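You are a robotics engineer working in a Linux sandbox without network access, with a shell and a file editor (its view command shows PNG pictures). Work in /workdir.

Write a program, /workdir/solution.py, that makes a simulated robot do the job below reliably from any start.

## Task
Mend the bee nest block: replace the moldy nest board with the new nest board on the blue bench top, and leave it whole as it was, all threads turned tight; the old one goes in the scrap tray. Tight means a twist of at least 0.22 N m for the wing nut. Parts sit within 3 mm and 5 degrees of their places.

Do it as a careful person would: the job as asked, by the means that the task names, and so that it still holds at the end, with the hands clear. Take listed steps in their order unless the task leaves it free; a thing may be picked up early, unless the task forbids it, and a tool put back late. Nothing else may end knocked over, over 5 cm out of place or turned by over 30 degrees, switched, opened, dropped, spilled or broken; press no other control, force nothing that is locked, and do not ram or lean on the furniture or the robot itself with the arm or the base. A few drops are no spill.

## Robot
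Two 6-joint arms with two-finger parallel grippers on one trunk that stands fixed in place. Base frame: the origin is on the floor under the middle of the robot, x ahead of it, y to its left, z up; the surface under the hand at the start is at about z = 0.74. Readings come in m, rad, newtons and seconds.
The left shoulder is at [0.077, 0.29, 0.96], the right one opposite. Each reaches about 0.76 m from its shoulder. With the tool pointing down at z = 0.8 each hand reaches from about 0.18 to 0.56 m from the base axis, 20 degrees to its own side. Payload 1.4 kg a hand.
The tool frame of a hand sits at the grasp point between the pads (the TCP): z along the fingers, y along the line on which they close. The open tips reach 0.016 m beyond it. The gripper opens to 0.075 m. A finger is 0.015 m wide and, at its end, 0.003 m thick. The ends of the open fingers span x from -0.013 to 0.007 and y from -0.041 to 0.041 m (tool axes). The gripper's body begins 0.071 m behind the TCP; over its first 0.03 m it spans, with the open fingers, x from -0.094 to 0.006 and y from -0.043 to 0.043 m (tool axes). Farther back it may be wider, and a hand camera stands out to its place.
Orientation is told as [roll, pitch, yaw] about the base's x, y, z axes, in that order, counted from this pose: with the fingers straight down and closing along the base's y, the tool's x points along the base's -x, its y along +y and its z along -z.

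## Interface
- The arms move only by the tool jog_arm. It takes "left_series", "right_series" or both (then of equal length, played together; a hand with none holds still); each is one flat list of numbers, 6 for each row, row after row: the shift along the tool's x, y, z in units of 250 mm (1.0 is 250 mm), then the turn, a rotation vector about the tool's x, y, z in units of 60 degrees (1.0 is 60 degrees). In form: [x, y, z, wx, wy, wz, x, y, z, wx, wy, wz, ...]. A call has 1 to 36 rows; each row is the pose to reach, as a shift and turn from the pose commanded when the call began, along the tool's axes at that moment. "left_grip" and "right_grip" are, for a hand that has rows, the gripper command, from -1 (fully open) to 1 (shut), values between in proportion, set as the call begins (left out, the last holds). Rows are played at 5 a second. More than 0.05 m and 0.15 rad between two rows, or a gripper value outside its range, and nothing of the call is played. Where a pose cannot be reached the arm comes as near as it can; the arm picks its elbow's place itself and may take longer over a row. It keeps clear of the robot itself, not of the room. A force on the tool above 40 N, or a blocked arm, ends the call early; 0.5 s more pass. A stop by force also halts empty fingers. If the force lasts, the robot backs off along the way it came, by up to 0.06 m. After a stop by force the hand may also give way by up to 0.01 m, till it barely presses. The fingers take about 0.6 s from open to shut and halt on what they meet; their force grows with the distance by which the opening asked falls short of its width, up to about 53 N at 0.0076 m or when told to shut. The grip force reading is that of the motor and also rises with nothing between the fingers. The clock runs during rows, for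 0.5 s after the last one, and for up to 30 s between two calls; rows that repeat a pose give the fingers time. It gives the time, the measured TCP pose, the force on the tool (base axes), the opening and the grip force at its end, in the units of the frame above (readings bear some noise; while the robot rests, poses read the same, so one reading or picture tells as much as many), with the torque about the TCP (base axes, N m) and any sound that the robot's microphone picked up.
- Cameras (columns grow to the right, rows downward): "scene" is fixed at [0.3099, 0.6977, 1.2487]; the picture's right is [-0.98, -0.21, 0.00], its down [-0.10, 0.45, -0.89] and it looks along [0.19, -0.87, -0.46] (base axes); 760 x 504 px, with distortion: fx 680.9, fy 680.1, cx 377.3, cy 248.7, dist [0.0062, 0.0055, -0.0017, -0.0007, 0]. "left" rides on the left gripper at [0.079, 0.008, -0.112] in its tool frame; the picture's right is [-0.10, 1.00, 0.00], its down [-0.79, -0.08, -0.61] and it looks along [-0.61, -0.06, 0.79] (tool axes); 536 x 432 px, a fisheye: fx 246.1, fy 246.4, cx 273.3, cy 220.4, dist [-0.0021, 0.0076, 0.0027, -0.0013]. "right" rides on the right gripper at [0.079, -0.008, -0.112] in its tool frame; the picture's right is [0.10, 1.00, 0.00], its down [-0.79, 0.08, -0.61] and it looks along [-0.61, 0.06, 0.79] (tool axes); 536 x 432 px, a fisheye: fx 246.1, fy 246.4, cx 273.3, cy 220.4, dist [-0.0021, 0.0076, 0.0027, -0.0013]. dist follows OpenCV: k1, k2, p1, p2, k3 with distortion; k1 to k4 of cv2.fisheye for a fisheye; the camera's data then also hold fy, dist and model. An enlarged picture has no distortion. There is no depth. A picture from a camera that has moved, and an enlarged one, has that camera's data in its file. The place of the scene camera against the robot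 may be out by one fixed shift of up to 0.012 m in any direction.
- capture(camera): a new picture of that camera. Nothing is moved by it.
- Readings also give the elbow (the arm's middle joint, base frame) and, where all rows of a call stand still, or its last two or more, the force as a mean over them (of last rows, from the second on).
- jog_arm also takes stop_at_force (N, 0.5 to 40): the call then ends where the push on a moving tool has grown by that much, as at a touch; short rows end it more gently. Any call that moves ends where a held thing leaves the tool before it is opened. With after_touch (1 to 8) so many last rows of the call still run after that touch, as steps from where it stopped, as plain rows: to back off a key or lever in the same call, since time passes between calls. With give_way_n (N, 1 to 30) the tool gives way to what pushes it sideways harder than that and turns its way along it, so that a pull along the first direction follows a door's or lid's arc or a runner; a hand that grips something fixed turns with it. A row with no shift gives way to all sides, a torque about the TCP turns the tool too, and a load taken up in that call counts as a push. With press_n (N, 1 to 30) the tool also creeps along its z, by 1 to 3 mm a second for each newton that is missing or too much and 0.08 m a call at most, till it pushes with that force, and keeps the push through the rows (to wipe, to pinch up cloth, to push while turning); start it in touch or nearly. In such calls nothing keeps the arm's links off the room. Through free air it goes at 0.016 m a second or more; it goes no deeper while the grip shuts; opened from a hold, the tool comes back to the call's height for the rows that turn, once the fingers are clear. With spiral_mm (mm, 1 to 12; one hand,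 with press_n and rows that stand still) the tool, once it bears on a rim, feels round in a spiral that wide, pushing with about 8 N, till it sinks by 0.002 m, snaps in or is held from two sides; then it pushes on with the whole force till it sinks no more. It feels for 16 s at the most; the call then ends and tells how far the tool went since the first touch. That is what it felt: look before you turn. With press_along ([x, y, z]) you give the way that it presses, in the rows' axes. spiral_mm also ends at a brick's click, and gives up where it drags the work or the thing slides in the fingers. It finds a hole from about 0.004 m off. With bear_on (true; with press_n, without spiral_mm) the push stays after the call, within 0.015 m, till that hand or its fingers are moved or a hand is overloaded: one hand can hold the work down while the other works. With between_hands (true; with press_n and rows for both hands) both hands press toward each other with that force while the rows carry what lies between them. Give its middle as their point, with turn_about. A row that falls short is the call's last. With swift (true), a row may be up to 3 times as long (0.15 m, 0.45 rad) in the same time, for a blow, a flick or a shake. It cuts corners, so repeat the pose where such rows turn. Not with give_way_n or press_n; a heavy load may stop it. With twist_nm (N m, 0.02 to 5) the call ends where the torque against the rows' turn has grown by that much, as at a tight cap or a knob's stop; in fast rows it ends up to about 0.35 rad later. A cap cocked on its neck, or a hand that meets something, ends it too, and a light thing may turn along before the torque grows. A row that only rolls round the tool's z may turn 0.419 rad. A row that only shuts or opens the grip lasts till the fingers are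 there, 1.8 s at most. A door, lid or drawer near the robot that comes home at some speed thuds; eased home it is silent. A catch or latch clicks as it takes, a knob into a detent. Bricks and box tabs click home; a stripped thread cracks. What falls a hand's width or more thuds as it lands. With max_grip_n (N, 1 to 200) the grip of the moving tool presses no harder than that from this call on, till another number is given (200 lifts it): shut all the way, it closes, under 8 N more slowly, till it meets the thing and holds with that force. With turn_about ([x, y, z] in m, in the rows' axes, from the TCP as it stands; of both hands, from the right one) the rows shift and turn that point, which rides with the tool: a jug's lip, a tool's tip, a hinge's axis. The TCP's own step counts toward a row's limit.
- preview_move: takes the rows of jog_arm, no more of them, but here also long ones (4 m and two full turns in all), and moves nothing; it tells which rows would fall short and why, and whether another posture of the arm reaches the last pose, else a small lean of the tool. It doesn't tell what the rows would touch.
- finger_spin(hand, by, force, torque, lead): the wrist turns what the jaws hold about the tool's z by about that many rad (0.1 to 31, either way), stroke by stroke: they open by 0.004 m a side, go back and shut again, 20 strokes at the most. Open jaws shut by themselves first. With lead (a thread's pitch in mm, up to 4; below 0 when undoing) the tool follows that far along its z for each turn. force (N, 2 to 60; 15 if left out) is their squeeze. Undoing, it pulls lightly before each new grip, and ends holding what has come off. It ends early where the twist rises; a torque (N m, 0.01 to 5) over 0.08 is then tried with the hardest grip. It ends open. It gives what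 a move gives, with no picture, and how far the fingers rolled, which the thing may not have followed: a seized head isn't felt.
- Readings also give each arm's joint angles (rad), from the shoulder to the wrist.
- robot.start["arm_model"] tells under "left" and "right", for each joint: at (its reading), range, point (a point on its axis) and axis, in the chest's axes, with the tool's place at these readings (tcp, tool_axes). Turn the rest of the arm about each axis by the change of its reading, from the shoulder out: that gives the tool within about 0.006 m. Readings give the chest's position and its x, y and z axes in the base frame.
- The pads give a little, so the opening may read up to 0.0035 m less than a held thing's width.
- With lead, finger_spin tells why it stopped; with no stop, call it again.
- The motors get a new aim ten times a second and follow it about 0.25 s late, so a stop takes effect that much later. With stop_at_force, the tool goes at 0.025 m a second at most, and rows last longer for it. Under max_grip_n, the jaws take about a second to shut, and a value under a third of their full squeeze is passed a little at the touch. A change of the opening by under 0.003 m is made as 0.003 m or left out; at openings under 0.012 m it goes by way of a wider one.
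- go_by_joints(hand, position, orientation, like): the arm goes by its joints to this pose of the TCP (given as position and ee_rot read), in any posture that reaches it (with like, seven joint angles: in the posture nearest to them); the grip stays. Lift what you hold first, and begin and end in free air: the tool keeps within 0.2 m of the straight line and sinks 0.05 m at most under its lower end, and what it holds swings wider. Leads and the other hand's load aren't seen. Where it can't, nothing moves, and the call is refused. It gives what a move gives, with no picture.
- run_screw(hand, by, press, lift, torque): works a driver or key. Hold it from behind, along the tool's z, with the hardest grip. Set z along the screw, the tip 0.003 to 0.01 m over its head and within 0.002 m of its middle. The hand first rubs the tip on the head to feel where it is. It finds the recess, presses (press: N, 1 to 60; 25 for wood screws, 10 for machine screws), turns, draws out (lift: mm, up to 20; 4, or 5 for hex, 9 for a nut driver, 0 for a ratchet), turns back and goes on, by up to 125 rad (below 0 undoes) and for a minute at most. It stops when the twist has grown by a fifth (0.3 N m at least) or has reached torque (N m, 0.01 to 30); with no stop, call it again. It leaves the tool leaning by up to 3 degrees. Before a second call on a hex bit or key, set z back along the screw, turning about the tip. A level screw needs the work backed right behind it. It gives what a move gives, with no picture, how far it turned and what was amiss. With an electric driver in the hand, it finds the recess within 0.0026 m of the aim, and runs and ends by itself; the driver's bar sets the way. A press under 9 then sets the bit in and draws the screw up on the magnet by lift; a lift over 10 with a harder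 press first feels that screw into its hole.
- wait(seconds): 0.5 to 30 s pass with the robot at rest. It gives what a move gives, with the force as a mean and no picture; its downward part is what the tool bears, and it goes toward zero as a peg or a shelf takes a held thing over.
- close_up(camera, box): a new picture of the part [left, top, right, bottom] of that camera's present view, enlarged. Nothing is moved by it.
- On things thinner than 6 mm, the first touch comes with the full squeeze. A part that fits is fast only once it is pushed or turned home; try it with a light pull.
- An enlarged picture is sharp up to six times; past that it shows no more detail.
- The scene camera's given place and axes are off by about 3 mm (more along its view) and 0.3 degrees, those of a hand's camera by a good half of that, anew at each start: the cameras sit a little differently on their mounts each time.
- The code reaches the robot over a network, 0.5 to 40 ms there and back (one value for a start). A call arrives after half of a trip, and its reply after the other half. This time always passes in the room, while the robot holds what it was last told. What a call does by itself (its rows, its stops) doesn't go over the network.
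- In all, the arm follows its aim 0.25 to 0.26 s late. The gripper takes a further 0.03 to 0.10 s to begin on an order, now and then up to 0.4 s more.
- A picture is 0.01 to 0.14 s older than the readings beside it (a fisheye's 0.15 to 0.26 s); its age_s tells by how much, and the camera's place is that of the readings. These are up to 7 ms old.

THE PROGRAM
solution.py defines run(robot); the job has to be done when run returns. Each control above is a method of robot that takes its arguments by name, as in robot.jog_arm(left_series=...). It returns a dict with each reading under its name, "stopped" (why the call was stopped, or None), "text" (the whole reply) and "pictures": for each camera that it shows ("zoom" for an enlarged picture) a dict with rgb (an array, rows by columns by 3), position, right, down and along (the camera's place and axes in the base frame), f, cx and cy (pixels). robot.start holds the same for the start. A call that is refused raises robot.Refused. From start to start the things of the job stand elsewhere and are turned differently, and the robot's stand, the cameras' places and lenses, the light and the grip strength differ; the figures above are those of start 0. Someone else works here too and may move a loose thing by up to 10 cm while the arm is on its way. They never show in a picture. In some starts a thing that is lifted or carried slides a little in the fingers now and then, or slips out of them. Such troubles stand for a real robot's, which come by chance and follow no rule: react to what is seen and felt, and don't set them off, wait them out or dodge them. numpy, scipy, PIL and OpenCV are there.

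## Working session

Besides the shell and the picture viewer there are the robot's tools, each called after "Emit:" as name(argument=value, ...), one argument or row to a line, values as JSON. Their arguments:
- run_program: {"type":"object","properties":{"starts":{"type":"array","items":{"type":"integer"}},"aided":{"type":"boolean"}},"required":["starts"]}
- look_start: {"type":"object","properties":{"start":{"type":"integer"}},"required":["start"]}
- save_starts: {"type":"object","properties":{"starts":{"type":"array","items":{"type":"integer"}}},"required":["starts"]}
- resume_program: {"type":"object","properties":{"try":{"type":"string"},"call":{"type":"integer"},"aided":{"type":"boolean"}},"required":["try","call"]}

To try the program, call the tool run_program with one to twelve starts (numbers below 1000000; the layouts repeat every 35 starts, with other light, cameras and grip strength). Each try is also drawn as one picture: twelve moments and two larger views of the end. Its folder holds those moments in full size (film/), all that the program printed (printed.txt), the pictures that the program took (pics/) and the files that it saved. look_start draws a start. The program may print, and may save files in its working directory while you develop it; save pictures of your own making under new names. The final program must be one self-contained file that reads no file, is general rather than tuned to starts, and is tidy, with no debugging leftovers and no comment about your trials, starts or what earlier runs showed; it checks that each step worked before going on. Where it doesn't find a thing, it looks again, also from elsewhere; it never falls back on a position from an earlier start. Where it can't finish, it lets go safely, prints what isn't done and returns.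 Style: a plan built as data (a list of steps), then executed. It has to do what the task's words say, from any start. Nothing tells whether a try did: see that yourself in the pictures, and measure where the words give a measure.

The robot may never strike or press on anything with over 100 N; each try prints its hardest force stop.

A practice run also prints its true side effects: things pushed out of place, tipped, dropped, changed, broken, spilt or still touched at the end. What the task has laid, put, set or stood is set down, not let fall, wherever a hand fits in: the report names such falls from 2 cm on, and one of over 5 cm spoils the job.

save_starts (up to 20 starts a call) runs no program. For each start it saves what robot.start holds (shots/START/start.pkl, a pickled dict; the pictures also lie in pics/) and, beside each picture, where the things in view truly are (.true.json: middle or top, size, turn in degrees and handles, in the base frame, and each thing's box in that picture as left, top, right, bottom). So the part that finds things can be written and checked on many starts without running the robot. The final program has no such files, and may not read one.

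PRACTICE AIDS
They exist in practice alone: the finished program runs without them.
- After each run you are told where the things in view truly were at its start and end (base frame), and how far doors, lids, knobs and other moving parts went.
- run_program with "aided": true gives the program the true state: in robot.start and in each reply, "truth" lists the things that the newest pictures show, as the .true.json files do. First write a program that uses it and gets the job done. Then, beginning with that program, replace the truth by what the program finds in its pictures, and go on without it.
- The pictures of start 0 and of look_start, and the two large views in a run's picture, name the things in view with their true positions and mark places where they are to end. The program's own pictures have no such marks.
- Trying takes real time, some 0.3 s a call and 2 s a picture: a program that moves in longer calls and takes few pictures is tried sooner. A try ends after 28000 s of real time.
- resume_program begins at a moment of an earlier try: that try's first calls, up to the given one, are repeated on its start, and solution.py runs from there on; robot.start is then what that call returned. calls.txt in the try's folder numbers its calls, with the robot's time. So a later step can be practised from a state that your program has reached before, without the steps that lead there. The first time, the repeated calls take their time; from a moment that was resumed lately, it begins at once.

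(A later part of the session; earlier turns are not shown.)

```bash
cd /workdir/dev; cat src/h_hands.py
```

```text
# ---------------------------------------------------------------- handling

HOVER = 4.5 * MM
AIMS = np.array([(0, 0, 0), (0, 0, 0), (0, 0, 0), (1, 0, 0), (-1, 0, 0), (0, 1, 0), (0, -1, 0),
                 (0, 0, 14), (0, 0, -14), (2, 0, 0), (-2, 0, 0)]) * MM


class Hands(Planner):
    """Taking, carrying and putting down. Each method checks its work and raises Trouble if it failed."""

    def park(self, arm):
        goal = hand_over(level(0.2, 0.42 * arm.sign, 0.99, 30 * DEG * arm.sign))
        if distance(arm.pose(), goal) > 50 * MM:
            arm.run_along(self.best_trail(arm, goal), FAST)

    def travel(self, arm, goal):
        self.park(next(other for other in self.arms if other is not arm))
        arm.run_along(self.best_trail(arm, goal), STEADY if self.held(arm) else FAST)
        if distance(arm.pose(), goal) > 35 * MM:
            arm.relax()
            raise Trouble(f"something holds the {arm.side} arm back")

    def open_hand(self, arm, opening=FULL_OPENING):
        if abs(arm.opening - opening) > 2 * MM:
            arm.grip(opening)

    def withdraw(self, arm, height):
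        """Go straight up, by this much or as far as the arm reaches."""
        poses = np.array([raised(arm.pose(), share * height) for share in np.linspace(1, 0, 11)])
        arm.line(poses[(arm.slack(poses) > min(0, arm.slack(poses[-1]) - 0.01)).argmax()], STEADY / 2)

    def close_on(self, arm, part, grasp, opening=FULL_OPENING):
        """Bring the fingers round a standing part and shut them."""
        witness, planned = self.foot if part.base is self.block else part, part.pose()
        self.failed_grasps.append(planned @ grasp)
        self.open_hand(arm, opening)
        self.travel(arm, raised(planned @ grasp, self.headroom(planned, part.base)))
        self.look(arm, witness, 2 * MM)
        if distance(planned, part.pose()) > 25 * MM:
            raise Trouble(f"{part.name} has moved")
        arm.line(raised(part.pose() @ grasp, 22 * MM), STEADY / 2)
        self.look(arm, witness)
        arm.line(part.pose() @ grasp)
        self.look(arm, witness, 0.5 * MM)
        goal = part.pose() @ grasp
        if distance(arm.pose(), goal) > BLOCKED or not arm.settle(goal, 1.3 * MM):
            raise Trouble(f"the fingers did not get round {part.name}")
        if part.kind == "toppled":
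            arm.dip(6 * MM)
        arm.grip(0)

    def grasp(self, arm, part, grasp):
        self.close_on(arm, part, grasp)
        if abs(arm.opening - part.size[1]) > 5 * MM:
            (self.foot if part.base is self.block else part).missing = True
            raise Trouble(f"the fingers missed {part.name}")
        self.failed_grasps.pop()

    def take(self, arm, part, grasp):
        """Lift a part clear of where it is, unless it is in the hand already."""
        if part.base is arm:
            return
        place = part.base
        self.grasp(arm, part, grasp)
        offset = inv(arm.pose()) @ part.pose()
        offset[1, 3] = 0
        part.attach(arm, offset)
        if place is self.block:
            self.glide(part, ROD_TOP + 3 * MM)
        self.withdraw(arm, 14 * MM if place is self.block else 35 * MM)
        self.gauge_held(part)

    def lower(self, part, target):
        """Lower a held part until it rests at about this pose."""
        arm = part.base
        for gap in (22 * MM, 6 * MM):
            arm.line(raised(target, gap) @ inv(part.offset), rest=1)
            if part.pose()[2, 3] > target[2, 3] + gap + 7 * MM:
                raise Trouble(f"something is in the way of {part.name}")
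        arm.settle(raised(target, 6 * MM) @ inv(part.offset), 3 * MM)
        for depth in np.array([4, 8, 12]) * MM:
            arm.line(raised(target, -depth) @ inv(part.offset), CREEP, push=TOUCH)
            if part.pose()[2, 3] - target[2, 3] + depth > 2.5 * MM:
                return
        raise Trouble(f"nothing bears {part.name}")

    def set_down(self, part, target):
        """Stand a held part at a pose, and see that it stays there."""
        arm = part.base
        self.travel(arm, raised(target, 40 * MM) @ inv(part.offset))
        self.gauge_held(part)
        self.lower(part, target)
        self.check_grip(part)
        resting = level(*part.pose()[:2, 3], target[2, 3], yaw_of(part.pose()))
        arm.relax()
        arm.grip(FULL_OPENING)
        if tilt_of(target) > 45 * DEG:
            part.kind, resting = "nut", self.fallen(part, part.pose() @ ON_SIDE)
        self.put(part, resting, 2 * MM)
        self.withdraw(arm, 40 * MM)
        self.look(arm, part, 2 * MM)

    def lay_down(self, part, onward=None):
        """Move a part to a free spot of the bench."""
        _, arm, grasp, spot = self.best_spot(part, onward)
        self.take(arm, part, grasp)
        self.set_down(part, spot)

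    def on_rods(self, part, height):
        """The tool's pose with a held part in line with the rods, the way round that it is now."""
        turn = yaw_of(part.pose()) - yaw_of(self.block.pose())
        turn -= 0 if part.kind == "nut" else wrap(turn, np.pi)
        return self.block.pose() @ level(part.seat[0, 3], 0, height, turn) @ inv(part.offset)

    def glide(self, part, height):
        """Slide a held part up or down the rods, in short steps, never forcing it."""
        arm, way, sticking = part.base, np.sign(height - self.height_of(part)), 0
        while way * (height - self.height_of(part)) > 2.5 * MM:
            before = self.height_of(part)
            step = 13 * MM if way > 0 else min(before - height, 13 * MM)
            arm.line(self.on_rods(part, before + way * step), SLOW, push=TOUCH, rest=1)
            if way * (self.height_of(part) - before) < step / 2 - 1.5 * MM:
                arm.relax()
                sticking += 1
                if sticking > 6:
                    raise Trouble(f"{part.name} sticks on the rods")
                self.sight(part)

    def sight(self, part):
        """Measure how a held part sits in the fingers and where the block is."""
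        arm = part.base
        self.gauge_held(part)
        self.look(arm, self.foot)

    def line_up(self, part, aim):
        """Bring a held part to where a dip lands its holes on the tips of the rods."""
        arm = part.base
        goal = self.on_rods(part, ROD_TOP - 0.5 * MM) @ part.offset @ level(aim[0], aim[1], 0, aim[2])
        holes = [(0, 0, 0)] if part.kind == "nut" else [(-ROD_X, 0, 0), (ROD_X, 0, 0)]
        tolerance = np.array([0.1, 0.1, 0.1, 15, 15, 50 if part.kind == "nut" else 2]) * MM
        for _ in range(8):
            drop = part.pose()[2, 3] - goal[2, 3]
            landing = arm.chain.forward(arm.dipped(drop)) @ part.offset
            miss = np.linalg.norm((carry(landing, holes) - carry(goal, holes))[:, :2], axis=1).max()
            if miss < 0.45 * MM and 1.5 * MM < drop < 9 * MM and tilt_of(landing) < 1.5 * DEG:
                break
            by_wrist = arm.chain.approach(arm.dipped(drop), goal, tolerance, np.array([1e-5, 1, 1e-5, 1, 1, 1]),
                                          part.offset)
            if tilt_of(arm.chain.forward(by_wrist) @ part.offset) > 1.2 * DEG or not 2.5 * MM < drop < 9 * MM:
                posture = arm.chain.inverse(goal @ inv(part.offset))
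                posture[1] += HOVER / arm.chain.jacobian(posture)[2, 1]
                arm.line(arm.chain.forward(posture), rest=1)
            else:
                by_wrist[:3] = arm.joints()[:3]
                arm.follow(by_wrist[None], push=TOUCH)
        return part.pose()[2, 3] - goal[2, 3]

    def slips_on(self, part):
        """Whether light dips take a held part from the tips of the rods down onto them."""
        for k in range(8):
            before = self.height_of(part)
            part.base.dip(3.5 * MM)
            if self.height_of(part) < ROD_TOP - 4.5 * MM:
                return True
            if k and self.height_of(part) > before - 0.6 * MM:
                break
        return False

    def thread(self, part, target, height):
        """Take a held part over the rods, turned like the target, and down them to a height."""
        arm = part.base
        self.travel(arm, raised(target, BENCH_Z + ROD_TOP + 18 * MM - target[2, 3]) @ inv(part.offset))
        self.sight(part)
        arm.line(self.on_rods(part, ROD_TOP + HOVER + 1.5 * MM))
        for aim in AIMS:
            self.line_up(part, aim)
            self.sight(part)
            arm.dip(self.line_up(part, aim) + 3 * MM)
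            if self.slips_on(part):
                break
            arm.dip(self.height_of(part) - ROD_TOP - HOVER)
        else:
            raise Trouble(f"{part.name} does not go onto the rods")
        self.glide(part, height + 2 * MM)
        arm.line(self.on_rods(part, height - 3 * MM), CREEP, push=TOUCH)
        self.check_grip(part)

    def bring(self, part, targets, place):
        """Get a part into a hand that can take it to one of the targets, and give that target."""
        merit, arm, grasp, target = self.best_transfer(part, targets, place)
        if merit < 0.25:
            detour, other, first_grasp, spot = self.best_spot(part, self.ways_onward(part, targets, place))
            if detour > merit + 0.1:
                self.take(other, part, first_grasp)
                self.set_down(part, spot)
                merit, arm, grasp, target = self.best_transfer(part, targets, place)
        if merit < -0.25:
            raise Trouble(f"no hand can take {part.name} to its place")
        self.take(arm, part, grasp)
        return target

    def rescue(self, nut):
        """Move a nut from a tight spot to open ground. Where the block leaves no room for that, push it aside."""
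        if self.best_pinch(nut)[0] < 0.1:
            self.shift_block(self.best_work_pose(nut))
        merit, arm, grasp = self.best_pinch(nut)
        if merit < -0.2:
            nut.missing = True
            raise Trouble(f"no hand can get at {nut.name}")
        self.close_on(arm, nut, grasp, NARROW)
        nut.attach(arm, inv(grasp))
        self.withdraw(arm, 25 * MM)
        if arm.opening < 1.5 * MM:
            raise Trouble(f"the fingers missed {nut.name}")
        grasps, costs, _ = grasps_of(nut.kind)
        spot = self.best_spot(nut, (grasps, np.ones((2, len(grasps))), costs))[3]
        self.travel(arm, raised(spot, 25 * MM) @ grasp)
        self.lower(nut, spot)
        self.put(nut, spot, 5 * MM)
        self.open_hand(arm, NARROW)
        self.withdraw(arm, 60 * MM)
        self.look(arm, nut, 5 * MM)

    def stand_up(self, nut):
        """See that a loose nut stands upright and within reach.

        A toppled one is taken by the tips of its wings and rolled: from its wings onto its hub, and from
        there until it tips onto its foot.
        """
        low_down = nut.base not in self.arms and self.height_of(nut) < FOOT[2] + 2 * MM
        if low_down and self.is_hemmed_in(nut):
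            self.rescue(nut)
        onto_hub = pose(turn=(0, 28 * DEG, 0))
        onto_foot = turned(pose((0, 0, 3.5 * MM), (0, -43 * DEG, 0)), 90 * DEG) @ inv(ON_SIDE)
        for _ in range(3):
            if nut.kind == "nut":
                return
            spots = both_ways(self.free_spots(nut, 45 * MM)[:1000:7])
            spot = self.bring(nut, spots @ onto_foot, None) @ inv(onto_foot)
            on_wings = tilt_of(nut.seen @ ON_SIDE) > tilt_of(ON_SIDE) + 6 * DEG
            self.set_down(nut, spot @ (onto_hub if on_wings else onto_foot))
        raise Trouble(f"{nut.name} does not stand up")

    def shift_block(self, goal):
        """Take the block by its roof to a pose: just off the bench if it is bolted, else sliding."""
        if np.allclose(goal, self.block.pose()):
            return
        roof, bolted = self.layers[-1], all(nut.base is self.block for nut in self.nuts)
        lift, weight = bolted * 5 * MM, bolted * BLOCK_WEIGHT * UP
        grasps, costs, _ = grasps_of("roof")
        ends = np.array([roof.pose(), goal @ roof.offset])
        merit = self.merit(ends, grasps, self.block).min(2) - costs - 8 * np.abs(grasps[:, 0, 3])
        a, g = np.unravel_index(merit.argmax(), merit.shape)
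        arm = self.arms[a]
        self.grasp(arm, roof, grasps[g])
        offset = inv(arm.pose()) @ self.block.pose()
        try:
            arm.line(raised(arm.pose(), lift), CREEP, push=weight)
            arm.line(raised(goal, lift) @ inv(offset), SLOW, push=weight)
            arm.settle(raised(goal, 0.6 * lift) @ inv(offset), 1.5 * MM, push=weight)
            arm.line(raised(goal, -2 * MM) @ inv(offset), CREEP, push=TOUCH)
        finally:
            self.block.move(arm.pose() @ offset)
            self.block.loosen(2 * MM)
        self.open_hand(arm)
        self.withdraw(arm, 45 * MM)
        self.look(arm, self.foot, 2 * MM)


# ---------------------------------------------------------------- turning a wing nut

QUARTER = 90 * DEG
LOOSEN, TIGHTEN = 1, -1
LIGHT_GRIP = NUT[1] - 4 * MM
TIGHT_READING = 0.4  # N m at the wrist: the 0.22 that is asked for, the joint's own friction and a margin


class Wrench:
    """A hand that turns a nut in half turns. Headings are counted from the middle of its stroke."""

    def __init__(self, hands, nut):
        self.hands, self.nut = hands, nut
        _, self.arm, self.grasp, self.middle = hands.best_wrench(hands.block.pose() @ nut.seat)

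    def ways_to_hold(self):
        """The grasps with which this hand can bring the nut to its rod, with their merits and costs."""
        merits = np.where([[arm is self.arm] * 2 for arm in self.hands.arms], 1.0, -9.0)
        return both_ways(np.eye(4)) @ self.grasp, merits, np.zeros(2)

    def rise(self):
        return self.hands.height_of(self.nut) - SEAT

    def heading(self):
        return wrap(yaw_of(self.arm.pose() @ inv(self.grasp)) - self.middle)

    def nut_at(self, heading, rise):
        return level(*(self.hands.block.pose() @ self.nut.seat)[:3, 3] + rise * UP, self.middle + heading)

    def tool(self, heading, rise):
        return self.nut_at(heading, rise) @ self.grasp

    def start(self, way):
        """The heading, as far back as can be, at which the fingers fit beside the wings."""
        wings = way * (yaw_of(self.nut.pose()) - self.middle)
        return way * max(wrap(wings + 30 * DEG, np.pi) - 30 * DEG, -QUARTER)

    def sweep(self, heading, pace, lead=0.0, **options):
        first, rise = self.heading(), self.rise()
        turns = eased(abs(heading - first) / pace) * (heading - first)
        poses = [self.tool(first + turn, rise + lead * turn / (2 * np.pi)) for turn in turns]
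        return self.arm.follow(self.arm.chain.inverse(poses), **options)

    def come(self, way):
        """Bring the open fingers round the nut."""
        self.hands.open_hand(self.arm)
        self.hands.travel(self.arm, self.tool(self.start(way), self.rise() + 35 * MM))
        self.hands.look(self.arm, self.hands.foot, 2 * MM)
        self.hands.gauge_nut(self.arm, self.nut, search=True)
        self.arm.line(self.tool(self.heading(), self.rise()))

    def engage(self, way, opening):
        """Swing the open fingers back and close them on the nut."""
        self.hands.open_hand(self.arm)
        for _ in range(3):
            if abs(self.start(way) - self.heading()) > 12 * DEG:
                self.sweep(self.start(way), 0.3)
            self.hands.gauge_nut(self.arm, self.nut)
            if abs(self.start(way) - self.heading()) <= 12 * DEG:
                break
        self.arm.settle(self.tool(self.heading(), self.rise()), 1.3 * MM, rest=1)
        self.arm.grip(opening)
        if abs(self.arm.opening - NUT[1]) > 5 * MM:
            raise Trouble(f"the fingers missed {self.nut.name}")

    def turn(self, heading, pace, push, **options):
        """Turn the gripped nut, pushing it up or down the while; False if the twist stopped it."""
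        first = self.heading()
        done = self.sweep(heading, pace, PITCH, rest=1, push=push * UP, **options)
        turn = self.heading() - first
        self.nut.offset = turned(raised(self.nut.offset, PITCH * turn / (2 * np.pi)), turn)
        return done

    def comes_free(self):
        """Pull lightly at the gripped nut; whether it slides up its rod while the block stays down."""
        hands, arm, low = self.hands, self.arm, self.arm.pose()
        arm.line(raised(low, 7 * MM), CREEP, push=TOUCH)
        if arm.pose()[2, 3] - low[2, 3] < 3.5 * MM:
            return False
        fit = hands.fit(arm, hands.foot, hands.block.pose(), six(2 * MM, 0.015))
        return not fit or carry(arm.camera() @ fit.pose, [self.nut.seat[:3, 3]])[0, 2] < BENCH_Z + SEAT + 3 * MM

    def unscrew(self):
        """Turn the nut off its thread and lift it from the rod."""
        self.come(LOOSEN)
        for _ in range(24):
            seated = self.rise() < 0.9 * MM
            self.engage(LOOSEN, 0 if seated else LIGHT_GRIP)
            held, last = inv(self.arm.pose()) @ self.nut.pose(), self.rise() > THREAD_LENGTH - 0.7 * MM
            self.turn(QUARTER, 0.12 if seated else 0.2, -8 * seated, twist_nm=0.8)
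            if last and self.comes_free():
                self.nut.attach(self.arm, held)
                self.arm.grip(0)
                self.hands.glide(self.nut, ROD_TOP + 3 * MM)
                self.hands.withdraw(self.arm, 14 * MM)
                return self.hands.gauge_held(self.nut)
        raise Trouble(f"{self.nut.name} does not come off")

    def start_thread(self):
        """Set the held nut on its rod and give it a first half turn."""
        self.hands.thread(self.nut, self.nut_at(QUARTER, 0), SEAT + THREAD_LENGTH)
        turn = yaw_of(self.nut.pose()) - yaw_of(self.hands.block.pose())
        self.nut.attach(self.hands.block, level(self.nut.seat[0, 3], 0, SEAT + THREAD_LENGTH, turn))
        self.arm.grip(LIGHT_GRIP)
        self.turn(-QUARTER, 0.2, -2.5, twist_nm=0.2)

    def run_down(self):
        """Turn the nut down until it touches the roof."""
        for _ in range(24):
            self.engage(TIGHTEN, LIGHT_GRIP)
            if self.rise() > 1.0 * MM:
                self.turn(-QUARTER, 0.2, -2.5 * (self.rise() > THREAD_LENGTH - 1.2 * MM), twist_nm=0.2)
            elif not self.turn(-QUARTER, 0.08, -6, twist_nm=0.1):
                return
        raise Trouble(f"{self.nut.name} does not run down")

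    def tighten(self):
        """Turn the seated nut on in small steps, pressing so that the block holds still, until it is tight."""
        for _ in range(5):
            self.engage(TIGHTEN, 0)
            heading, twists = self.heading() - 5 * DEG, [0, 0]
            while heading > -SWEEP:
                self.turn(heading, 0.1, -12)
                twists.append(abs(self.arm.twist))
                if np.mean(twists[-3:]) > TIGHT_READING or np.mean(twists[-2:]) > 1.15 * TIGHT_READING:
                    return
                heading -= (10 if len(twists) > 4 and twists[-1] < 0.28 else 4) * DEG
        raise Trouble(f"{self.nut.name} does not get tight")

    def leave(self):
        self.arm.relax()
        self.hands.open_hand(self.arm)
        self.hands.gauge_nut(self.arm, self.nut)
        self.hands.withdraw(self.arm, 35 * MM)
        if self.rise() > 1.2 * MM:
            raise Trouble(f"{self.nut.name} is not down on the roof")
```

```bash
cd /workdir/dev; cat src/e_bench.py src/c_chain.py; cat log.py rep.py st.py; ls
```

```text
# ---------------------------------------------------------------- the bench from above

CELL = 4 * MM
GRID = lattice(np.arange(0.08, 0.84, CELL), np.arange(-0.64, 0.64, CELL), [BENCH_Z])[:, :, 0]
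HUES = {"roof": 18 * DEG, "board": 56 * DEG, "foot": 56 * DEG, "tray": 78 * DEG}


def on_grid(field, points):
    """The values of a map at these points."""
    cells = np.rint((points[..., :2] - GRID[0, 0, :2]) / CELL).astype(int).clip(0, np.array(field.shape) - 1)
    return field[cells[..., 0], cells[..., 1]]


def tones(colours):
    """Redness, yellowness and brightness, as logarithms."""
    r, g, b = np.moveaxis(np.log(colours + 4), -1, 0)
    return np.stack([r - g, g - b, g], -1)


def likeness(tone, hue, small):
    """From 0 to 1, how well the tones of a map match a hue or, with none, stand out.

    A large thing has to stand out from the bench, a small one from whatever is round it.
    """
    if hue is None:
        around = ndimage.median_filter(np.nan_to_num(tone), (11, 11, 1)) * [small, small, 1]
        return np.clip(np.linalg.norm((tone - around) / [0.1, 0.1, 0.15], axis=2) - 1, 0, 1)
    strength = np.linalg.norm(tone[..., :2], axis=2)
    off = np.abs(np.arctan2(tone[..., 1], tone[..., 0]) - hue)
    return np.clip((13 * DEG - off) / (5 * DEG), 0, 1) * np.clip((strength - 0.22) / 0.1, 0, 1)


def candidates(tone, size, hue, near=None):
    """Where a rectangle of this size and hue shows in a map of tones, the best and nearest to a pose first."""
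    small = size.max() < 50 * MM
    like = likeness(tone, hue, small)
    span = np.arange(-36, 37) * CELL
    patch = lattice(span, span, [0.0])[:, :, 0]
    yaws, scores = np.arange(0, 180, 5) * DEG, []
    for yaw in yaws:
        gap = gap_to_box(patch, level(0, 0, -0.5, yaw), np.append(size[:2], 1))
        inside, around = gap < 0, (gap > 3 * MM) & (gap < 20 * MM)
        scores.append(cv2.filter2D(np.nan_to_num(like, nan=0.35), -1, inside / inside.sum())
                      - cv2.filter2D(np.nan_to_num(like * (4 if small else 1), nan=0.1), -1, around / around.sum()))
    score, yaw = np.max(scores, 0), yaws[np.argmax(scores, 0)]
    if small:
        score *= ndimage.binary_dilation(np.isfinite(like))
    highest = ndimage.maximum_filter(score, int(size[0] / CELL / 2) + 5)
    peaks = np.argwhere((score == highest) & (score > (0.15 if small else 0.33)))
    if near is not None:
        score -= np.linalg.norm(GRID - near[:3, 3], axis=2)
    return [level(*GRID[cell], yaw[cell]) for cell in sorted(map(tuple, peaks), key=lambda cell: -score[cell])]


class View:
    """A whole picture of a hand's camera, laid out over the bench, which is the bluest wide thing in it."""

    def __init__(self, picture, camera, hand):
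        self.picture, self.camera, self.hand = picture, camera, hand
        self.bench = np.zeros(3)
        middle = np.linalg.norm(GRID[..., :2] - carry(camera, [(0, 0, 0.4)])[0, :2], axis=2) < 0.3
        sample = self.plane(0)[middle]
        sample = sample[np.isfinite(sample[:, 0])]
        warmth = sample[:, :2].sum(1)
        self.bench = np.median(sample[warmth <= np.percentile(warmth, 20)], 0)
        for _ in range(3):
            self.bench = np.median(sample[np.linalg.norm(sample[:, :2] - self.bench[:2], axis=1) < 0.07], 0)

    def plane(self, height, cover=Shape()):
        """The tones at this height over each cell, against those of the bench; NaN where unseen."""
        points = GRID + [0, 0, height]
        pixels = self.picture.project(carry(inv(self.camera), points))
        seen = self.picture.covers(pixels)
        seen[seen] = ~(self.hand + cover).hides(points[seen], self.camera[:3, 3])
        return np.where(seen[..., None], tones(self.picture.colours(pixels)) - self.bench, np.nan)

    def patch(self, cells, height, cover):
        """Like plane, for these cells alone and against their own tones."""
        tone = np.where(cells[..., None], self.plane(height, cover), np.nan)
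        return tone - np.nanmedian(tone, (0, 1)) if np.isfinite(tone).any() else tone

    def tops(self):
        """The cells that show nothing but the blue top, and those that show that or the grey one beside it."""
        tone = self.plane(0)
        blue = (np.linalg.norm(tone[..., :2], axis=2) < 0.11) & (tone[..., 2] > -0.9) & (tone[..., 2] < 0.35)
        grey = (np.linalg.norm(tone[..., :2] - 0.12, axis=2) < 0.06) & (tone[..., 2] > -0.5) & (tone[..., 2] < 0.3)
        return ndimage.median_filter(blue, 3), ndimage.median_filter(blue | grey, 3)


class Map:
    """Where the bench is bare, and how high whatever else stands on it can be."""

    STOREY = 20 * MM

    def __init__(self, views, things):
        self.bare, seen = np.zeros((2, *GRID.shape[:2]), bool)
        filled = np.ones(GRID.shape[:2] + (16,), bool)
        for thing in things:
            self.bare |= gap_to_box(GRID, level(*thing.pose()[:2, 3], 0, yaw_of(thing.pose())),
                                    np.append(thing.size[:2], 1)) < 10 * MM
        known = total(solid(thing.corners()) for thing in things).blank(8 * MM)
        for view in views:
            eye, (blue, plain) = view.camera[:3, 3], view.tops()
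            self.bare |= blue
            seen |= plain
            explained = plain | known.hides(GRID.reshape(-1, 3), eye).reshape(plain.shape)
            for k in range(12):
                behind = eye + (GRID - eye) / (1 - k * self.STOREY / (eye[2] - BENCH_Z))
                filled[..., k] &= ~on_grid(explained, behind)
        regions, _ = ndimage.label(ndimage.binary_opening(self.bare, iterations=2))
        self.bare = regions == np.bincount(regions.ravel())[1:].argmax() + 1
        filled &= np.cumsum(self.bare | ndimage.binary_opening(seen, iterations=6), axis=0)[..., None] > 0
        filled = ndimage.binary_opening(np.logical_and.accumulate(filled, axis=2), np.ones((3, 3, 1)))
        self.room = ndimage.distance_transform_edt(self.bare) * CELL
        spacing = (CELL, CELL, self.STOREY)
        self.gaps = (ndimage.distance_transform_edt(~filled, spacing) - ndimage.distance_transform_edt(filled, spacing))

    def gap(self, points):
        """How far points are from whatever else stands on the bench."""
        storey = (points[..., 2] - BENCH_Z) / self.STOREY - 0.5
        cells = [*np.moveaxis((points[..., :2] - GRID[0, 0, :2]) / CELL, -1, 0), storey]
        return ndimage.map_coordinates(self.gaps, cells, order=1, mode="nearest") + (storey - 15).clip(0) * self.STOREY

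# ---------------------------------------------------------------- kinematics

TOOL_DOWN = np.diag([-1.0, 1.0, -1.0])


class Chain:
    """The six joints of an arm. All methods take one posture or pose, or several."""

    def __init__(self, start, side):
        model = start["arm_model"][side]
        moving = [k for k, (low, high) in enumerate(model["range"]) if high > low]
        chest = pose(start["chest position"])
        self.at = np.array(model["at"])[moving]
        self.range = np.array(model["range"])[moving].T
        self.points = carry(chest, np.array(model["point"])[moving])
        self.axes = unit(np.array(model["axis"])[moving])
        self.tool = chest @ pose(model["tcp"], Rotation.from_matrix(np.transpose(model["tool_axes"])).as_matrix())
        self.screws = np.zeros((6, 4, 4))
        self.screws[:, :3, :3] = np.cross(np.eye(3), self.axes[:, None])
        self.screws[:, :3, 3] = np.cross(self.points, self.axes)

    def _walk(self, q):
        T, axes, points = np.broadcast_to(np.eye(4), q.shape[:-1] + (4, 4)), [], []
        for k, screw in enumerate(self.screws):
            axes.append(T[..., :3, :3] @ self.axes[k])
            points.append(T[..., :3, :3] @ self.points[k] + T[..., :3, 3])
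            angle = (q[..., k] - self.at[k])[..., None, None]
            T = T @ (np.eye(4) + np.sin(angle) * screw + (1 - np.cos(angle)) * (screw @ screw))
        T, axes, points = T @ self.tool, np.stack(axes, -2), np.stack(points, -2)
        return T, np.concatenate([np.cross(axes, T[..., None, :3, 3] - points), axes], -1).swapaxes(-1, -2)

    def forward(self, q):
        return self._walk(np.asarray(q))[0]

    def jacobian(self, q):
        return self._walk(np.asarray(q))[1]

    def bearing(self, T):
        """The direction from the shoulder's upright axis to a pose."""
        return np.arctan2(T[..., 1, 3] - self.points[0, 1], T[..., 0, 3] - self.points[0, 0])

    def inverse(self, goal):
        """The elbow-up posture at a pose; NaN where the arm is too short."""
        count, goal = np.shape(goal)[:-2], np.reshape(goal, (-1, 4, 4))
        swing = wrap(self.bearing(goal) - self.bearing(self.tool))
        heading = np.arctan2(-goal[..., 0, 1], goal[..., 1, 1]) - np.arctan2(-self.tool[0, 1], self.tool[1, 1])
        q = np.tile(self.at, (len(goal), 1))
        q[..., 0] += swing * np.sign(self.axes[0, 2])
        q[..., 5] += (heading - swing) * np.sign(self.axes[5, 2])
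        for _ in range(16):
            T, J = self._walk(q)
            miss = twist(T, goal)
            if np.abs(miss).max() < 1e-6:
                break
            Jt = J.swapaxes(-1, -2)
            step = np.linalg.solve(Jt @ J + 1e-5 * np.eye(6), Jt @ miss[..., None])[..., 0]
            q += step / np.maximum(1, np.abs(step).max(-1, keepdims=True) / 0.4)
        q[..., 5] = wrap(q[..., 5])
        q[np.abs(miss).max(-1) > 1e-4] = np.nan
        return q.reshape(count + (6,))

    def approach(self, q, goal, tolerance, freedom, load=np.eye(4)):
        """The posture near q that best trades the distance of the tool's load from a pose against each joint's turn."""
        T, J = self._walk(np.asarray(q))
        J[:3] += np.cross(J[3:].T, (T @ load - T)[:3, 3]).T
        for_goal, miss = J / tolerance[:, None], twist(T @ load, goal) / tolerance
        return q + np.linalg.solve(for_goal.T @ for_goal + np.diag(freedom ** -2.0), for_goal.T @ miss)

    def slack(self, q, offsets):
        """How far, in rad, a posture is from the ends of the joints and from a straight elbow."""
        ends = np.minimum(q - offsets - self.range[0], self.range[1] - q + offsets).min(-1)
        return np.nan_to_num(np.minimum(ends, 0.5 * (q[..., 2] - 0.3)), nan=-1)



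class Viewer:
    """Whatever has a camera. `errors` are the entries of the belief on which the camera's pose depends."""

    def __init__(self, robot, name, belief):
        self.robot, self.name, self.belief = robot, name, belief
        self.whole_view = Picture(robot.start["pictures"][name])

    def sees(self, points):
        return self.whole_view.covers(self.whole_view.project(carry(inv(self.camera()), points)))

    def photo(self, points=None, margin=12):
        """The camera's whole view, or a close-up of these points."""
        if points is None:
            return Picture(self.robot.capture(camera=self.name)["pictures"][self.name])
        size = np.array(self.whole_view.rgb.shape[1::-1])
        pixels = self.whole_view.project(carry(inv(self.camera()), points)).clip(0, size)
        low, high = pixels.min(0) - margin, pixels.max(0) + margin
        span = np.clip((high - low).max(), 110, 330)
        corner = np.clip((low + high - span) / 2, 0, size - span)
        reply = self.robot.close_up(camera=self.name, box=[int(v) for v in (*corner, *(corner + span))])
        return Picture(reply["pictures"]["zoom"])


class Onlooker(Viewer):
    """The fixed camera. Its own place is only roughly known, but it shows very well how far a thing has moved."""

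    def __init__(self, robot, belief):
        super().__init__(robot, "scene", belief)
        self.errors = belief.add(np.zeros(6), six(10 * MM, 0.006))

    def camera(self, errors=None):
        return self.whole_view.told_pose @ nudge(self.belief.mean[self.errors] if errors is None else errors)
# ---- development logging (never part of the final program)
import sys, pickle, time, traceback, builtins
np.set_printoptions(precision=1,suppress=True,linewidth=220)
_G={'photos':[],'t':0.0,'n':0,'replies':[],'f':None,'truth':{},'t0':time.time(),'job':None}
def L(*a):
    if _G['f'] is None: _G['f']=open(_G.get('logname','log.txt'),'w')
    builtins.print('%4d %6.1f'%(_G['n'],_G['t']),*a,file=_G['f'],flush=True)
def print(*a):
    L('##',*a)
    e=sys.exc_info()[1]
    if e is not None and not isinstance(e,Trouble): L('EXC',traceback.format_exc()[-900:])
    if str(a[0]).startswith(('not done','end','CRASH','The nest')): builtins.print('%d %.0fs'%(_G['n'],_G['t']),*a)
    if not _G.get('replay'): pickle.dump(_G['replies'],open('replies.pkl','wb')); pickle.dump(_G['photos'],open('photos.pkl','wb'))
class _Rec:
    def __init__(s,r): s.r=r; s.Refused=r.Refused; s.start=r.start; _G['replies'].append(('start',{},r.start))
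    def __getattr__(s,name):
        def call(**k):
            try: rep=getattr(s.r,name)(**k)
            except s.r.Refused as e:
                _G['replies'].append((name,k,str(e))); L('REFUSED',name,e); raise
            _G['n']+=1; _G['t']=rep.get('t',_G['t'])
            slim={a:b for a,b in rep.items() if a!='pictures'}
            slim['pictures']={c:{**{a:b for a,b in p.items() if a!='rgb'},'sum':int(np.asarray(p['rgb'],np.int64).sum())} for c,p in rep.get('pictures',{}).items()}
            _G['replies'].append((name,k,slim))
            if rep.get('truth'): _G['truth']=rep['truth']
            if rep.get('stopped'): L('STOP',rep['stopped'][:150])
            for l in rep.get('text','').split('\n'):
                if any(w in l for w in('sound','hear','thud','click','crack')): L('SOUND',l[:150])
            return rep
        return call
def _fmt(T): return '(%.1f %.1f %.1f | %.1f t%.1f)'%(*(T[:3,3]*1e3),yaw_of(T)/DEG,tilt_of(T)/DEG)
def _true(thing):
    key={'foot':'foot','board':'nest board','roof':'roof','nut':'wing nut','toppled':'wing nut','tray':'scrap tray'}[thing.kind]
    if thing.base is None: return ''
    c=carry(thing.pose(),[[0,0,(ROD_TOP if thing.kind=='foot' else thing.size[2])/2]])[0]
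    T=[t for t in _G['truth'] if key in t['name'] and 'centre' in t]
    if not T: return ''
    t=min(T,key=lambda t:np.linalg.norm(t['centre']-c))
    return 'TRUE d%s yaw %.0f tilt %s'%((t['centre']-c)*1e3,wrap((t['yaw']+(0 if thing.kind=='nut' else 90))*DEG-yaw_of(thing.pose()),np.pi)/DEG,t['tilt'])
def _wrap(cls,name,after=None,before=None):
    f=getattr(cls,name)
    def g(s,*a,**k):
        x=before(s,*a,**k) if before else None
        r=f(s,*a,**k)
        if after: after(s,r,x,*a,**k)
        return r
    setattr(cls,name,g)
_fs=fit_shape
def fit_shape(picture,shape,guess,spread):
    r=_fs(picture,shape,guess,spread); _G.setdefault('fits',[]).append((r,picture,shape,guess)); return r
def _fit_after(s,r,x,arm,thing,T,spread,*a,**k):
    F=[f for f in _G['fits'] if f[0]]; b=max(F,key=lambda f:f[0].quality,default=None)
    L('   fit',thing.name+'~'*(thing.kind=='toppled'),arm.name[0],*(('q %.2f'%b[0].quality,'d',as_six(inv(b[3])@b[0].pose)*1e3,'sd',np.sqrt(np.diag(b[0].covariance))*1e3) if b else ['none']),'' if r else 'FAILED')
    if 'hook' in _G: _G['hook'](s,arm,thing,T,spread,b,r)
_wrap(Scene,'fit',_fit_after,lambda s,*a,**k:_G.__setitem__('fits',[]))
_wrap(Scene,'learn',lambda s,r,x,arm,thing,fit:L('   learn',_fmt(thing.pose()),_true(thing),'' if r else 'REJECTED'))
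_wrap(Scene,'gauge_held',lambda s,r,x,p,*a:L('  held',p.name,'moved',as_six(inv(x)@p.offset)*1e3,'w %.1f'%(p.base.opening*1e3),_fmt(p.pose()),_true(p)),lambda s,p,*a:p.offset)
_wrap(Scene,'gauge_nut',lambda s,r,x,arm,n,**k:L('  nut rise %.2f'%((n.offset[2,3]-SEAT)*1e3),'yaw %.0f'%(yaw_of(n.pose())/DEG),_true(n)))
_wrap(Scene,'shades',lambda s,r,x,arm:L('shades',np.round(r*100)))
_wrap(Arm,'find_fingers',lambda s,r,x:L('fingers',s.side,r,s.belief.mean[s.mount]*1e3))
_wrap(Arm,'line',lambda s,r,x,goal,*a,**k:L('    line',s.side[0],'go',x,'err',twist(goal,s.pose())*1e3),lambda s,goal,*a,**k:twist(s.pose(),goal)[:3]*1e3)
_wrap(Arm,'dip',lambda s,r,x,d:L('    dip %.1f went'%(d*1e3),twist(x,s.pose())*1e3),lambda s,d:s.pose())
_wrap(Arm,'grip',lambda s,r,x,o:L('    grip %.0f -> %.1f'%(o*1e3,s.opening*1e3),'F',_G['replies'][-1][2].get(s.side+'_gripper_force'),'moved',twist(x,s.pose())*1e3),lambda s,o:s.pose())
_wrap(Hands,'travel',lambda s,r,x,arm,goal:L('  travel',arm.side[0],_fmt(arm.pose()),'err',twist(goal,arm.pose())*1e3))
def _lu(s,r,x,p,aim):
    arm=p.base; land=inv(s.block.pose())@arm.chain.forward(arm.dipped(r))@p.offset
    L('  line_up calls',_G['n']-x,'drop %.1f'%(r*1e3),'aim',aim*1e3,'landing',_fmt(land))
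_wrap(Hands,'line_up',_lu,lambda s,*a:_G['n'])
_wrap(Planner,'best_transfer',lambda s,r,x,p,*a,**k:L(' transfer',p.name,'%.2f'%r[0],*((r[1].side,'grasp',_fmt(r[2]),_fmt(r[3])) if r[1] else ())))
_wrap(Planner,'best_spot',lambda s,r,x,p,*a,**k:L(' spot',p.name,'%.2f'%r[0],r[1].side,'grasp',_fmt(r[2]),_fmt(r[3])))
_wrap(Planner,'best_pinch',lambda s,r,x,n:L(' pinch',n.name,'%.2f'%r[0],r[1].side,'grasp',_fmt(r[2]),_fmt(n.pose())))
_wrap(Planner,'best_work_pose',lambda s,r,x,*a:L(' work pose',_fmt(s.block.pose()),_fmt(r),'%.2f'%s.work_merit(r)))
_wrap(Wrench,'turn',lambda s,r,x,h,pace,push,**k:L('  turn %.0f -> %.0f'%(x/DEG,s.heading()/DEG),'push',push,'T %.2f'%s.arm.twist,'w %.1f'%(s.arm.opening*1e3),'err',twist(s.tool(s.heading(),s.rise()),s.arm.pose())*1e3,'' if r else 'TWIST'),lambda s,*a,**k:s.heading())
_wrap(Wrench,'comes_free',lambda s,r,x:L('  free?',r,'%.1f'%((s.arm.pose()[2,3]-x)*1e3)),lambda s:s.arm.pose()[2,3])
def _photo(s,r,x,*a,**k):
    j=_G['job']; _G['photos'].append(dict(k=len(_G['replies'])-1,side=s.name,camera=s.camera(),tool=s.pose(),opening=s.opening,whole=not a,things={t.name:(t.kind,t.pose(),t.base is j.block,t.base in j.arms) for t in j.known()}))
_wrap(Arm,'photo',_photo)
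_wrap(Scene,'spot',lambda s,r,x,arm,t,v:L(' spot?',t.name,arm.side,r,_fmt(t.pose()) if r else '',_true(t) if r else ''))
_wrap(Scene,'spot_on_rods',lambda s,r,x,arm,t:L(' on rods?',t.name,r,_fmt(t.pose()),_true(t)))
_wrap(Scene,'lose',lambda s,r,x,t:L(' lose',t.name,_fmt(x),'->',_fmt(t.pose()),'block' if t.base is s.block else ''),lambda s,t:t.pose())
_wrap(Job,'__init__',lambda s,r,x,robot:_G.__setitem__('job',s))
_run=run
def run(robot):
    try: _run(_Rec(robot))
    except Exception:
        print('CRASH',traceback.format_exc()[-700:])
    print('end real %.0f s'%(time.time()-_G['t0']))
# replay helpers
import sys,os; sys.path.insert(0,'/workdir/dev')
from lib import *
import builtins
class Stop(BaseException): pass
class Run:
    def __init__(s,name):
        s.dir=f'/workdir/runs/{name}'; s.R=pickle.load(open(s.dir+'/replies.pkl','rb'))
        s.files=sorted(glob.glob(s.dir+'/pics/*.png'),key=lambda f:int(os.path.basename(f).split('_')[0]))
        s.bysum={}; s.next=0
    def rgb(s,total,cam):
        while total not in s.bysum and s.next<len(s.files):
            f=s.files[s.next]; s.next+=1; s.bysum[int(cv2.imread(f).sum(dtype=np.int64))]=f
        return cv2.imread(s.bysum[total])[...,::-1].copy()
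    def reply(s,k):
        name,args,rep=s.R[k]
        if isinstance(rep,str) or k==0: return rep
        rep=dict(rep); rep['pictures']={c:({**p,'rgb':s.rgb(p['sum'],c)} if name in('capture','close_up') else p) for c,p in rep['pictures'].items()}
        return rep
    def picture(s,k): return Picture(list(s.reply(k)['pictures'].values())[0])
    def replay(s,upto,source=None,hook=None):
        """runs the try's own program up to a call; gives its globals"""
        run=s
        class Robot:
            class Refused(Exception): pass
            start=run.R[0][2]; k=0
            def __getattr__(r,name):
                def call(**a):
                    r.k+=1
                    if r.k>upto or r.k>=len(run.R): raise Stop()
                    if run.R[r.k][0]!=name: builtins.print('diverged at',r.k,name,run.R[r.k][0]); raise Stop()
                    rep=run.reply(r.k)
                    if isinstance(rep,str): raise r.Refused(rep)
                    return rep
                return call
        G={}; exec(compile(source or open(s.dir+'/solution.py').read(),'sol','exec'),G)
        G['_G'].update(replay=True,logname='/tmp/replay_log.txt')
        if hook: hook(G)
        try: G['run'](Robot())
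        except Stop: pass
        return G
from lib import *
import sys
def state(k):
    s=pickle.load(open(f'/workdir/dev/states/{k}.pkl','rb'))
    class R: start=s['start']
    j=Job(R()); j.map=Map.__new__(Map); j.map.__dict__.update(s['map'])
    j.put(j.foot,s['block'],0); j.put(j.new,s['new'],0); j.put(j.tray,s['tray'],0)
    for a,o in zip(j.arms,s['offsets']): j.belief.mean[a.offsets]=o
    j.new.seat=j.layers[2].seat; j.home.move(j.block.pose()); j.block.move(j.best_work_pose())
    return j
def sample(j,rng,nut):
    B=j.block.pose()
    while True:
        p=np.array([rng.choice([-1,1])*ROD_X,0])+rng.normal(0,.07,2)
        T=j.fallen(nut,B@level(*p,.2,rng.uniform(-np.pi,np.pi)))
        pts=carry(T,[[0,0,.008],[0,.012,.008],[0,-.012,.008]])
        c=j.clearance(pts,nut.base).min()
        if T[2,3]<BENCH_Z+.001 and (c<.004 or on_grid(j.map.room,pts).min()<=0): continue
        where='bench' if T[2,3]<BENCH_Z+.001 else 'roof' if T[2,3]>BENCH_Z+.1 else 'ledge' if j.foot.is_under(T[None,:3,3]) else 'tray' if j.tray.is_under(T[None,:3,3]) else 'board'
        if where=='ledge' and min(gap_to_box(pts,B,np.append(BOARD[:2],.2)))<.004: continue
        if where=='tray' and not j.tray.is_under(carry(T,box(NUT[[2,0,1]]*1.2))): continue
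        if where=='roof' and (abs(p[1])>.022 or abs(p[0])>.072 or np.hypot(abs(p[0])-ROD_X,p[1])<.014): continue
        return T,where,p
a.py
an1.py
an2.py
an3.py
an4.py
an5.py
an6.py
an7.py
an8.py
an9.py
c1.py
c2.py
c3.py
c4.py
c5.py
c6.py
d1.txt
dump.py
e1.py
e2.py
e3.py
e4.py
e5.py
e6.py
ed.py
err.pkl
kin.py
lib.py
log.py
m.png
m0.png
m12.png
m24.png
mk.py
mm.py
mont.py
n1.py
n2.py
n3.py
n4.py
n5.py
n6.py
n7.py
o0.txt
p1.py
plot.py
q1.py
q2.py
q3.py
r1.py
r2.py
r3.py
r4.py
r5.py
r6.py
r7.py
rep.py
scene_tiles.png
solution_10of12.py
solution_10of12b.py
solution_12of12.py
solution_35of36.py
src
src_bak1
src_bak2
src_bak3
src_bak4
src_bak5
src_bak6
src_bak7
src_bak8
st.py
states
t1.py
t187.py
t2.py
t3.py
t4.py
t5.py
t6.py
t_scene.py
tab.py
v.png
vis0.py
x1.py
x2.py
x3.py
x4.py
x5.py
x6.py
x7.py
x8.py
xlib.py
```

```bash
cd /workdir/runs/035_start202; ls; grep -n "left the tool" calls.txt | cut -c1-200; sed -n 300,406p calls.txt | cut -c1-190; ls pics | tail -60 | tr '\n' ' '
```

```text
calls.txt
film
film.png
pics
printed.txt
solution.py
300 518.8 s close_up
301 519.0 s close_up
302 521.1 s jog_arm
303 521.2 s close_up
304 521.4 s close_up
305 523.1 s jog_arm
306 524.4 s jog_arm
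307 525.9 s jog_arm
308 527.5 s jog_arm
309 529.0 s jog_arm
310 530.5 s jog_arm
311 532.0 s jog_arm
312 533.8 s jog_arm
313 533.8 s close_up
314 533.9 s close_up
315 539.9 s jog_arm
316 539.9 s close_up
317 541.8 s jog_arm
318 543.3 s jog_arm
319 544.8 s jog_arm
320 546.4 s jog_arm
321 547.9 s jog_arm
322 549.4 s jog_arm
323 551.0 s jog_arm
324 552.5 s jog_arm
325 555.0 s jog_arm
326 555.9 s jog_arm
327 557.2 s jog_arm
328 559.4 s jog_arm
329 559.4 s close_up
330 559.6 s close_up
331 560.7 s jog_arm
332 564.0 s jog_arm
333 564.9 s jog_arm
334 564.9 s capture
335 565.7 s close_up
336 567.1 s close_up
337 567.5 s close_up
338 568.3 s close_up
339 568.7 s close_up
340 569.6 s close_up
341 570.1 s close_up
342 573.7 s jog_arm
343 573.7 s capture
344 574.7 s close_up
345 576.2 s close_up
346 576.8 s close_up
347 577.6 s close_up
348 578.0 s close_up
349 578.9 s close_up
350 579.5 s close_up
351 580.3 s close_up
352 580.6 s close_up
353 583.7 s jog_arm
354 583.7 s capture
355 584.6 s close_up
356 586.1 s close_up
357 586.5 s close_up
358 587.3 s close_up
359 587.7 s close_up
360 588.5 s close_up
361 588.9 s close_up
362 589.7 s close_up
363 590.0 s close_up
364 590.6 s close_up
365 590.9 s close_up
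366 593.6 s jog_arm
367 596.6 s jog_arm
368 596.6 s capture
369 597.7 s close_up
370 598.5 s close_up
371 599.5 s close_up
372 601.1 s close_up
373 601.5 s close_up
374 602.3 s close_up
375 602.6 s close_up
376 604.3 s jog_arm
377 605.2 s jog_arm
378 606.2 s jog_arm
379 607.1 s jog_arm
380 608.1 s jog_arm
381 609.0 s jog_arm
382 610.0 s jog_arm
383 610.9 s jog_arm
384 611.9 s jog_arm
385 612.8 s jog_arm
386 613.8 s jog_arm
387 614.7 s jog_arm
388 615.7 s jog_arm
389 616.6 s jog_arm
390 617.6 s jog_arm
391 618.5 s jog_arm
392 619.5 s jog_arm
393 620.4 s jog_arm
394 621.4 s jog_arm
395 622.4 s jog_arm
396 623.4 s jog_arm
397 624.3 s jog_arm
398 625.3 s jog_arm
399 626.2 s jog_arm
400 627.2 s jog_arm
401 628.1 s jog_arm
402 629.1 s jog_arm
403 630.0 s jog_arm
404 631.0 s jog_arm
405 632.0 s jog_arm
406 635.0 s jog_arm
388_left.json 388_left.png 389_zoom.json 389_zoom.png 390_zoom.json 390_zoom.png 391_zoom.json 391_zoom.png 392_zoom.json 392_zoom.png 393_zoom.json 393_zoom.png 394_zoom.json 394_zoom.png 395_zoom.json 395_zoom.png 396_zoom.json 396_zoom.png 397_zoom.json 397_zoom.png 399_left.json 399_left.png 400_zoom.json 400_zoom.png 401_zoom.json 401_zoom.png 402_zoom.json 402_zoom.png 403_zoom.json 403_zoom.png 404_zoom.json 404_zoom.png 405_zoom.json 405_zoom.png 406_zoom.json 406_zoom.png 407_zoom.json 407_zoom.png 408_zoom.json 408_zoom.png 409_zoom.json 409_zoom.png 410_zoom.json 410_zoom.png 413_right.json 413_right.png 414_zoom.json 414_zoom.png 415_zoom.json 415_zoom.png 416_zoom.json 416_zoom.png 418_zoom.json 418_zoom.png 419_zoom.json 419_zoom.png 420_zoom.json 420_zoom.png 421_zoom.json 421_zoom.png 
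```

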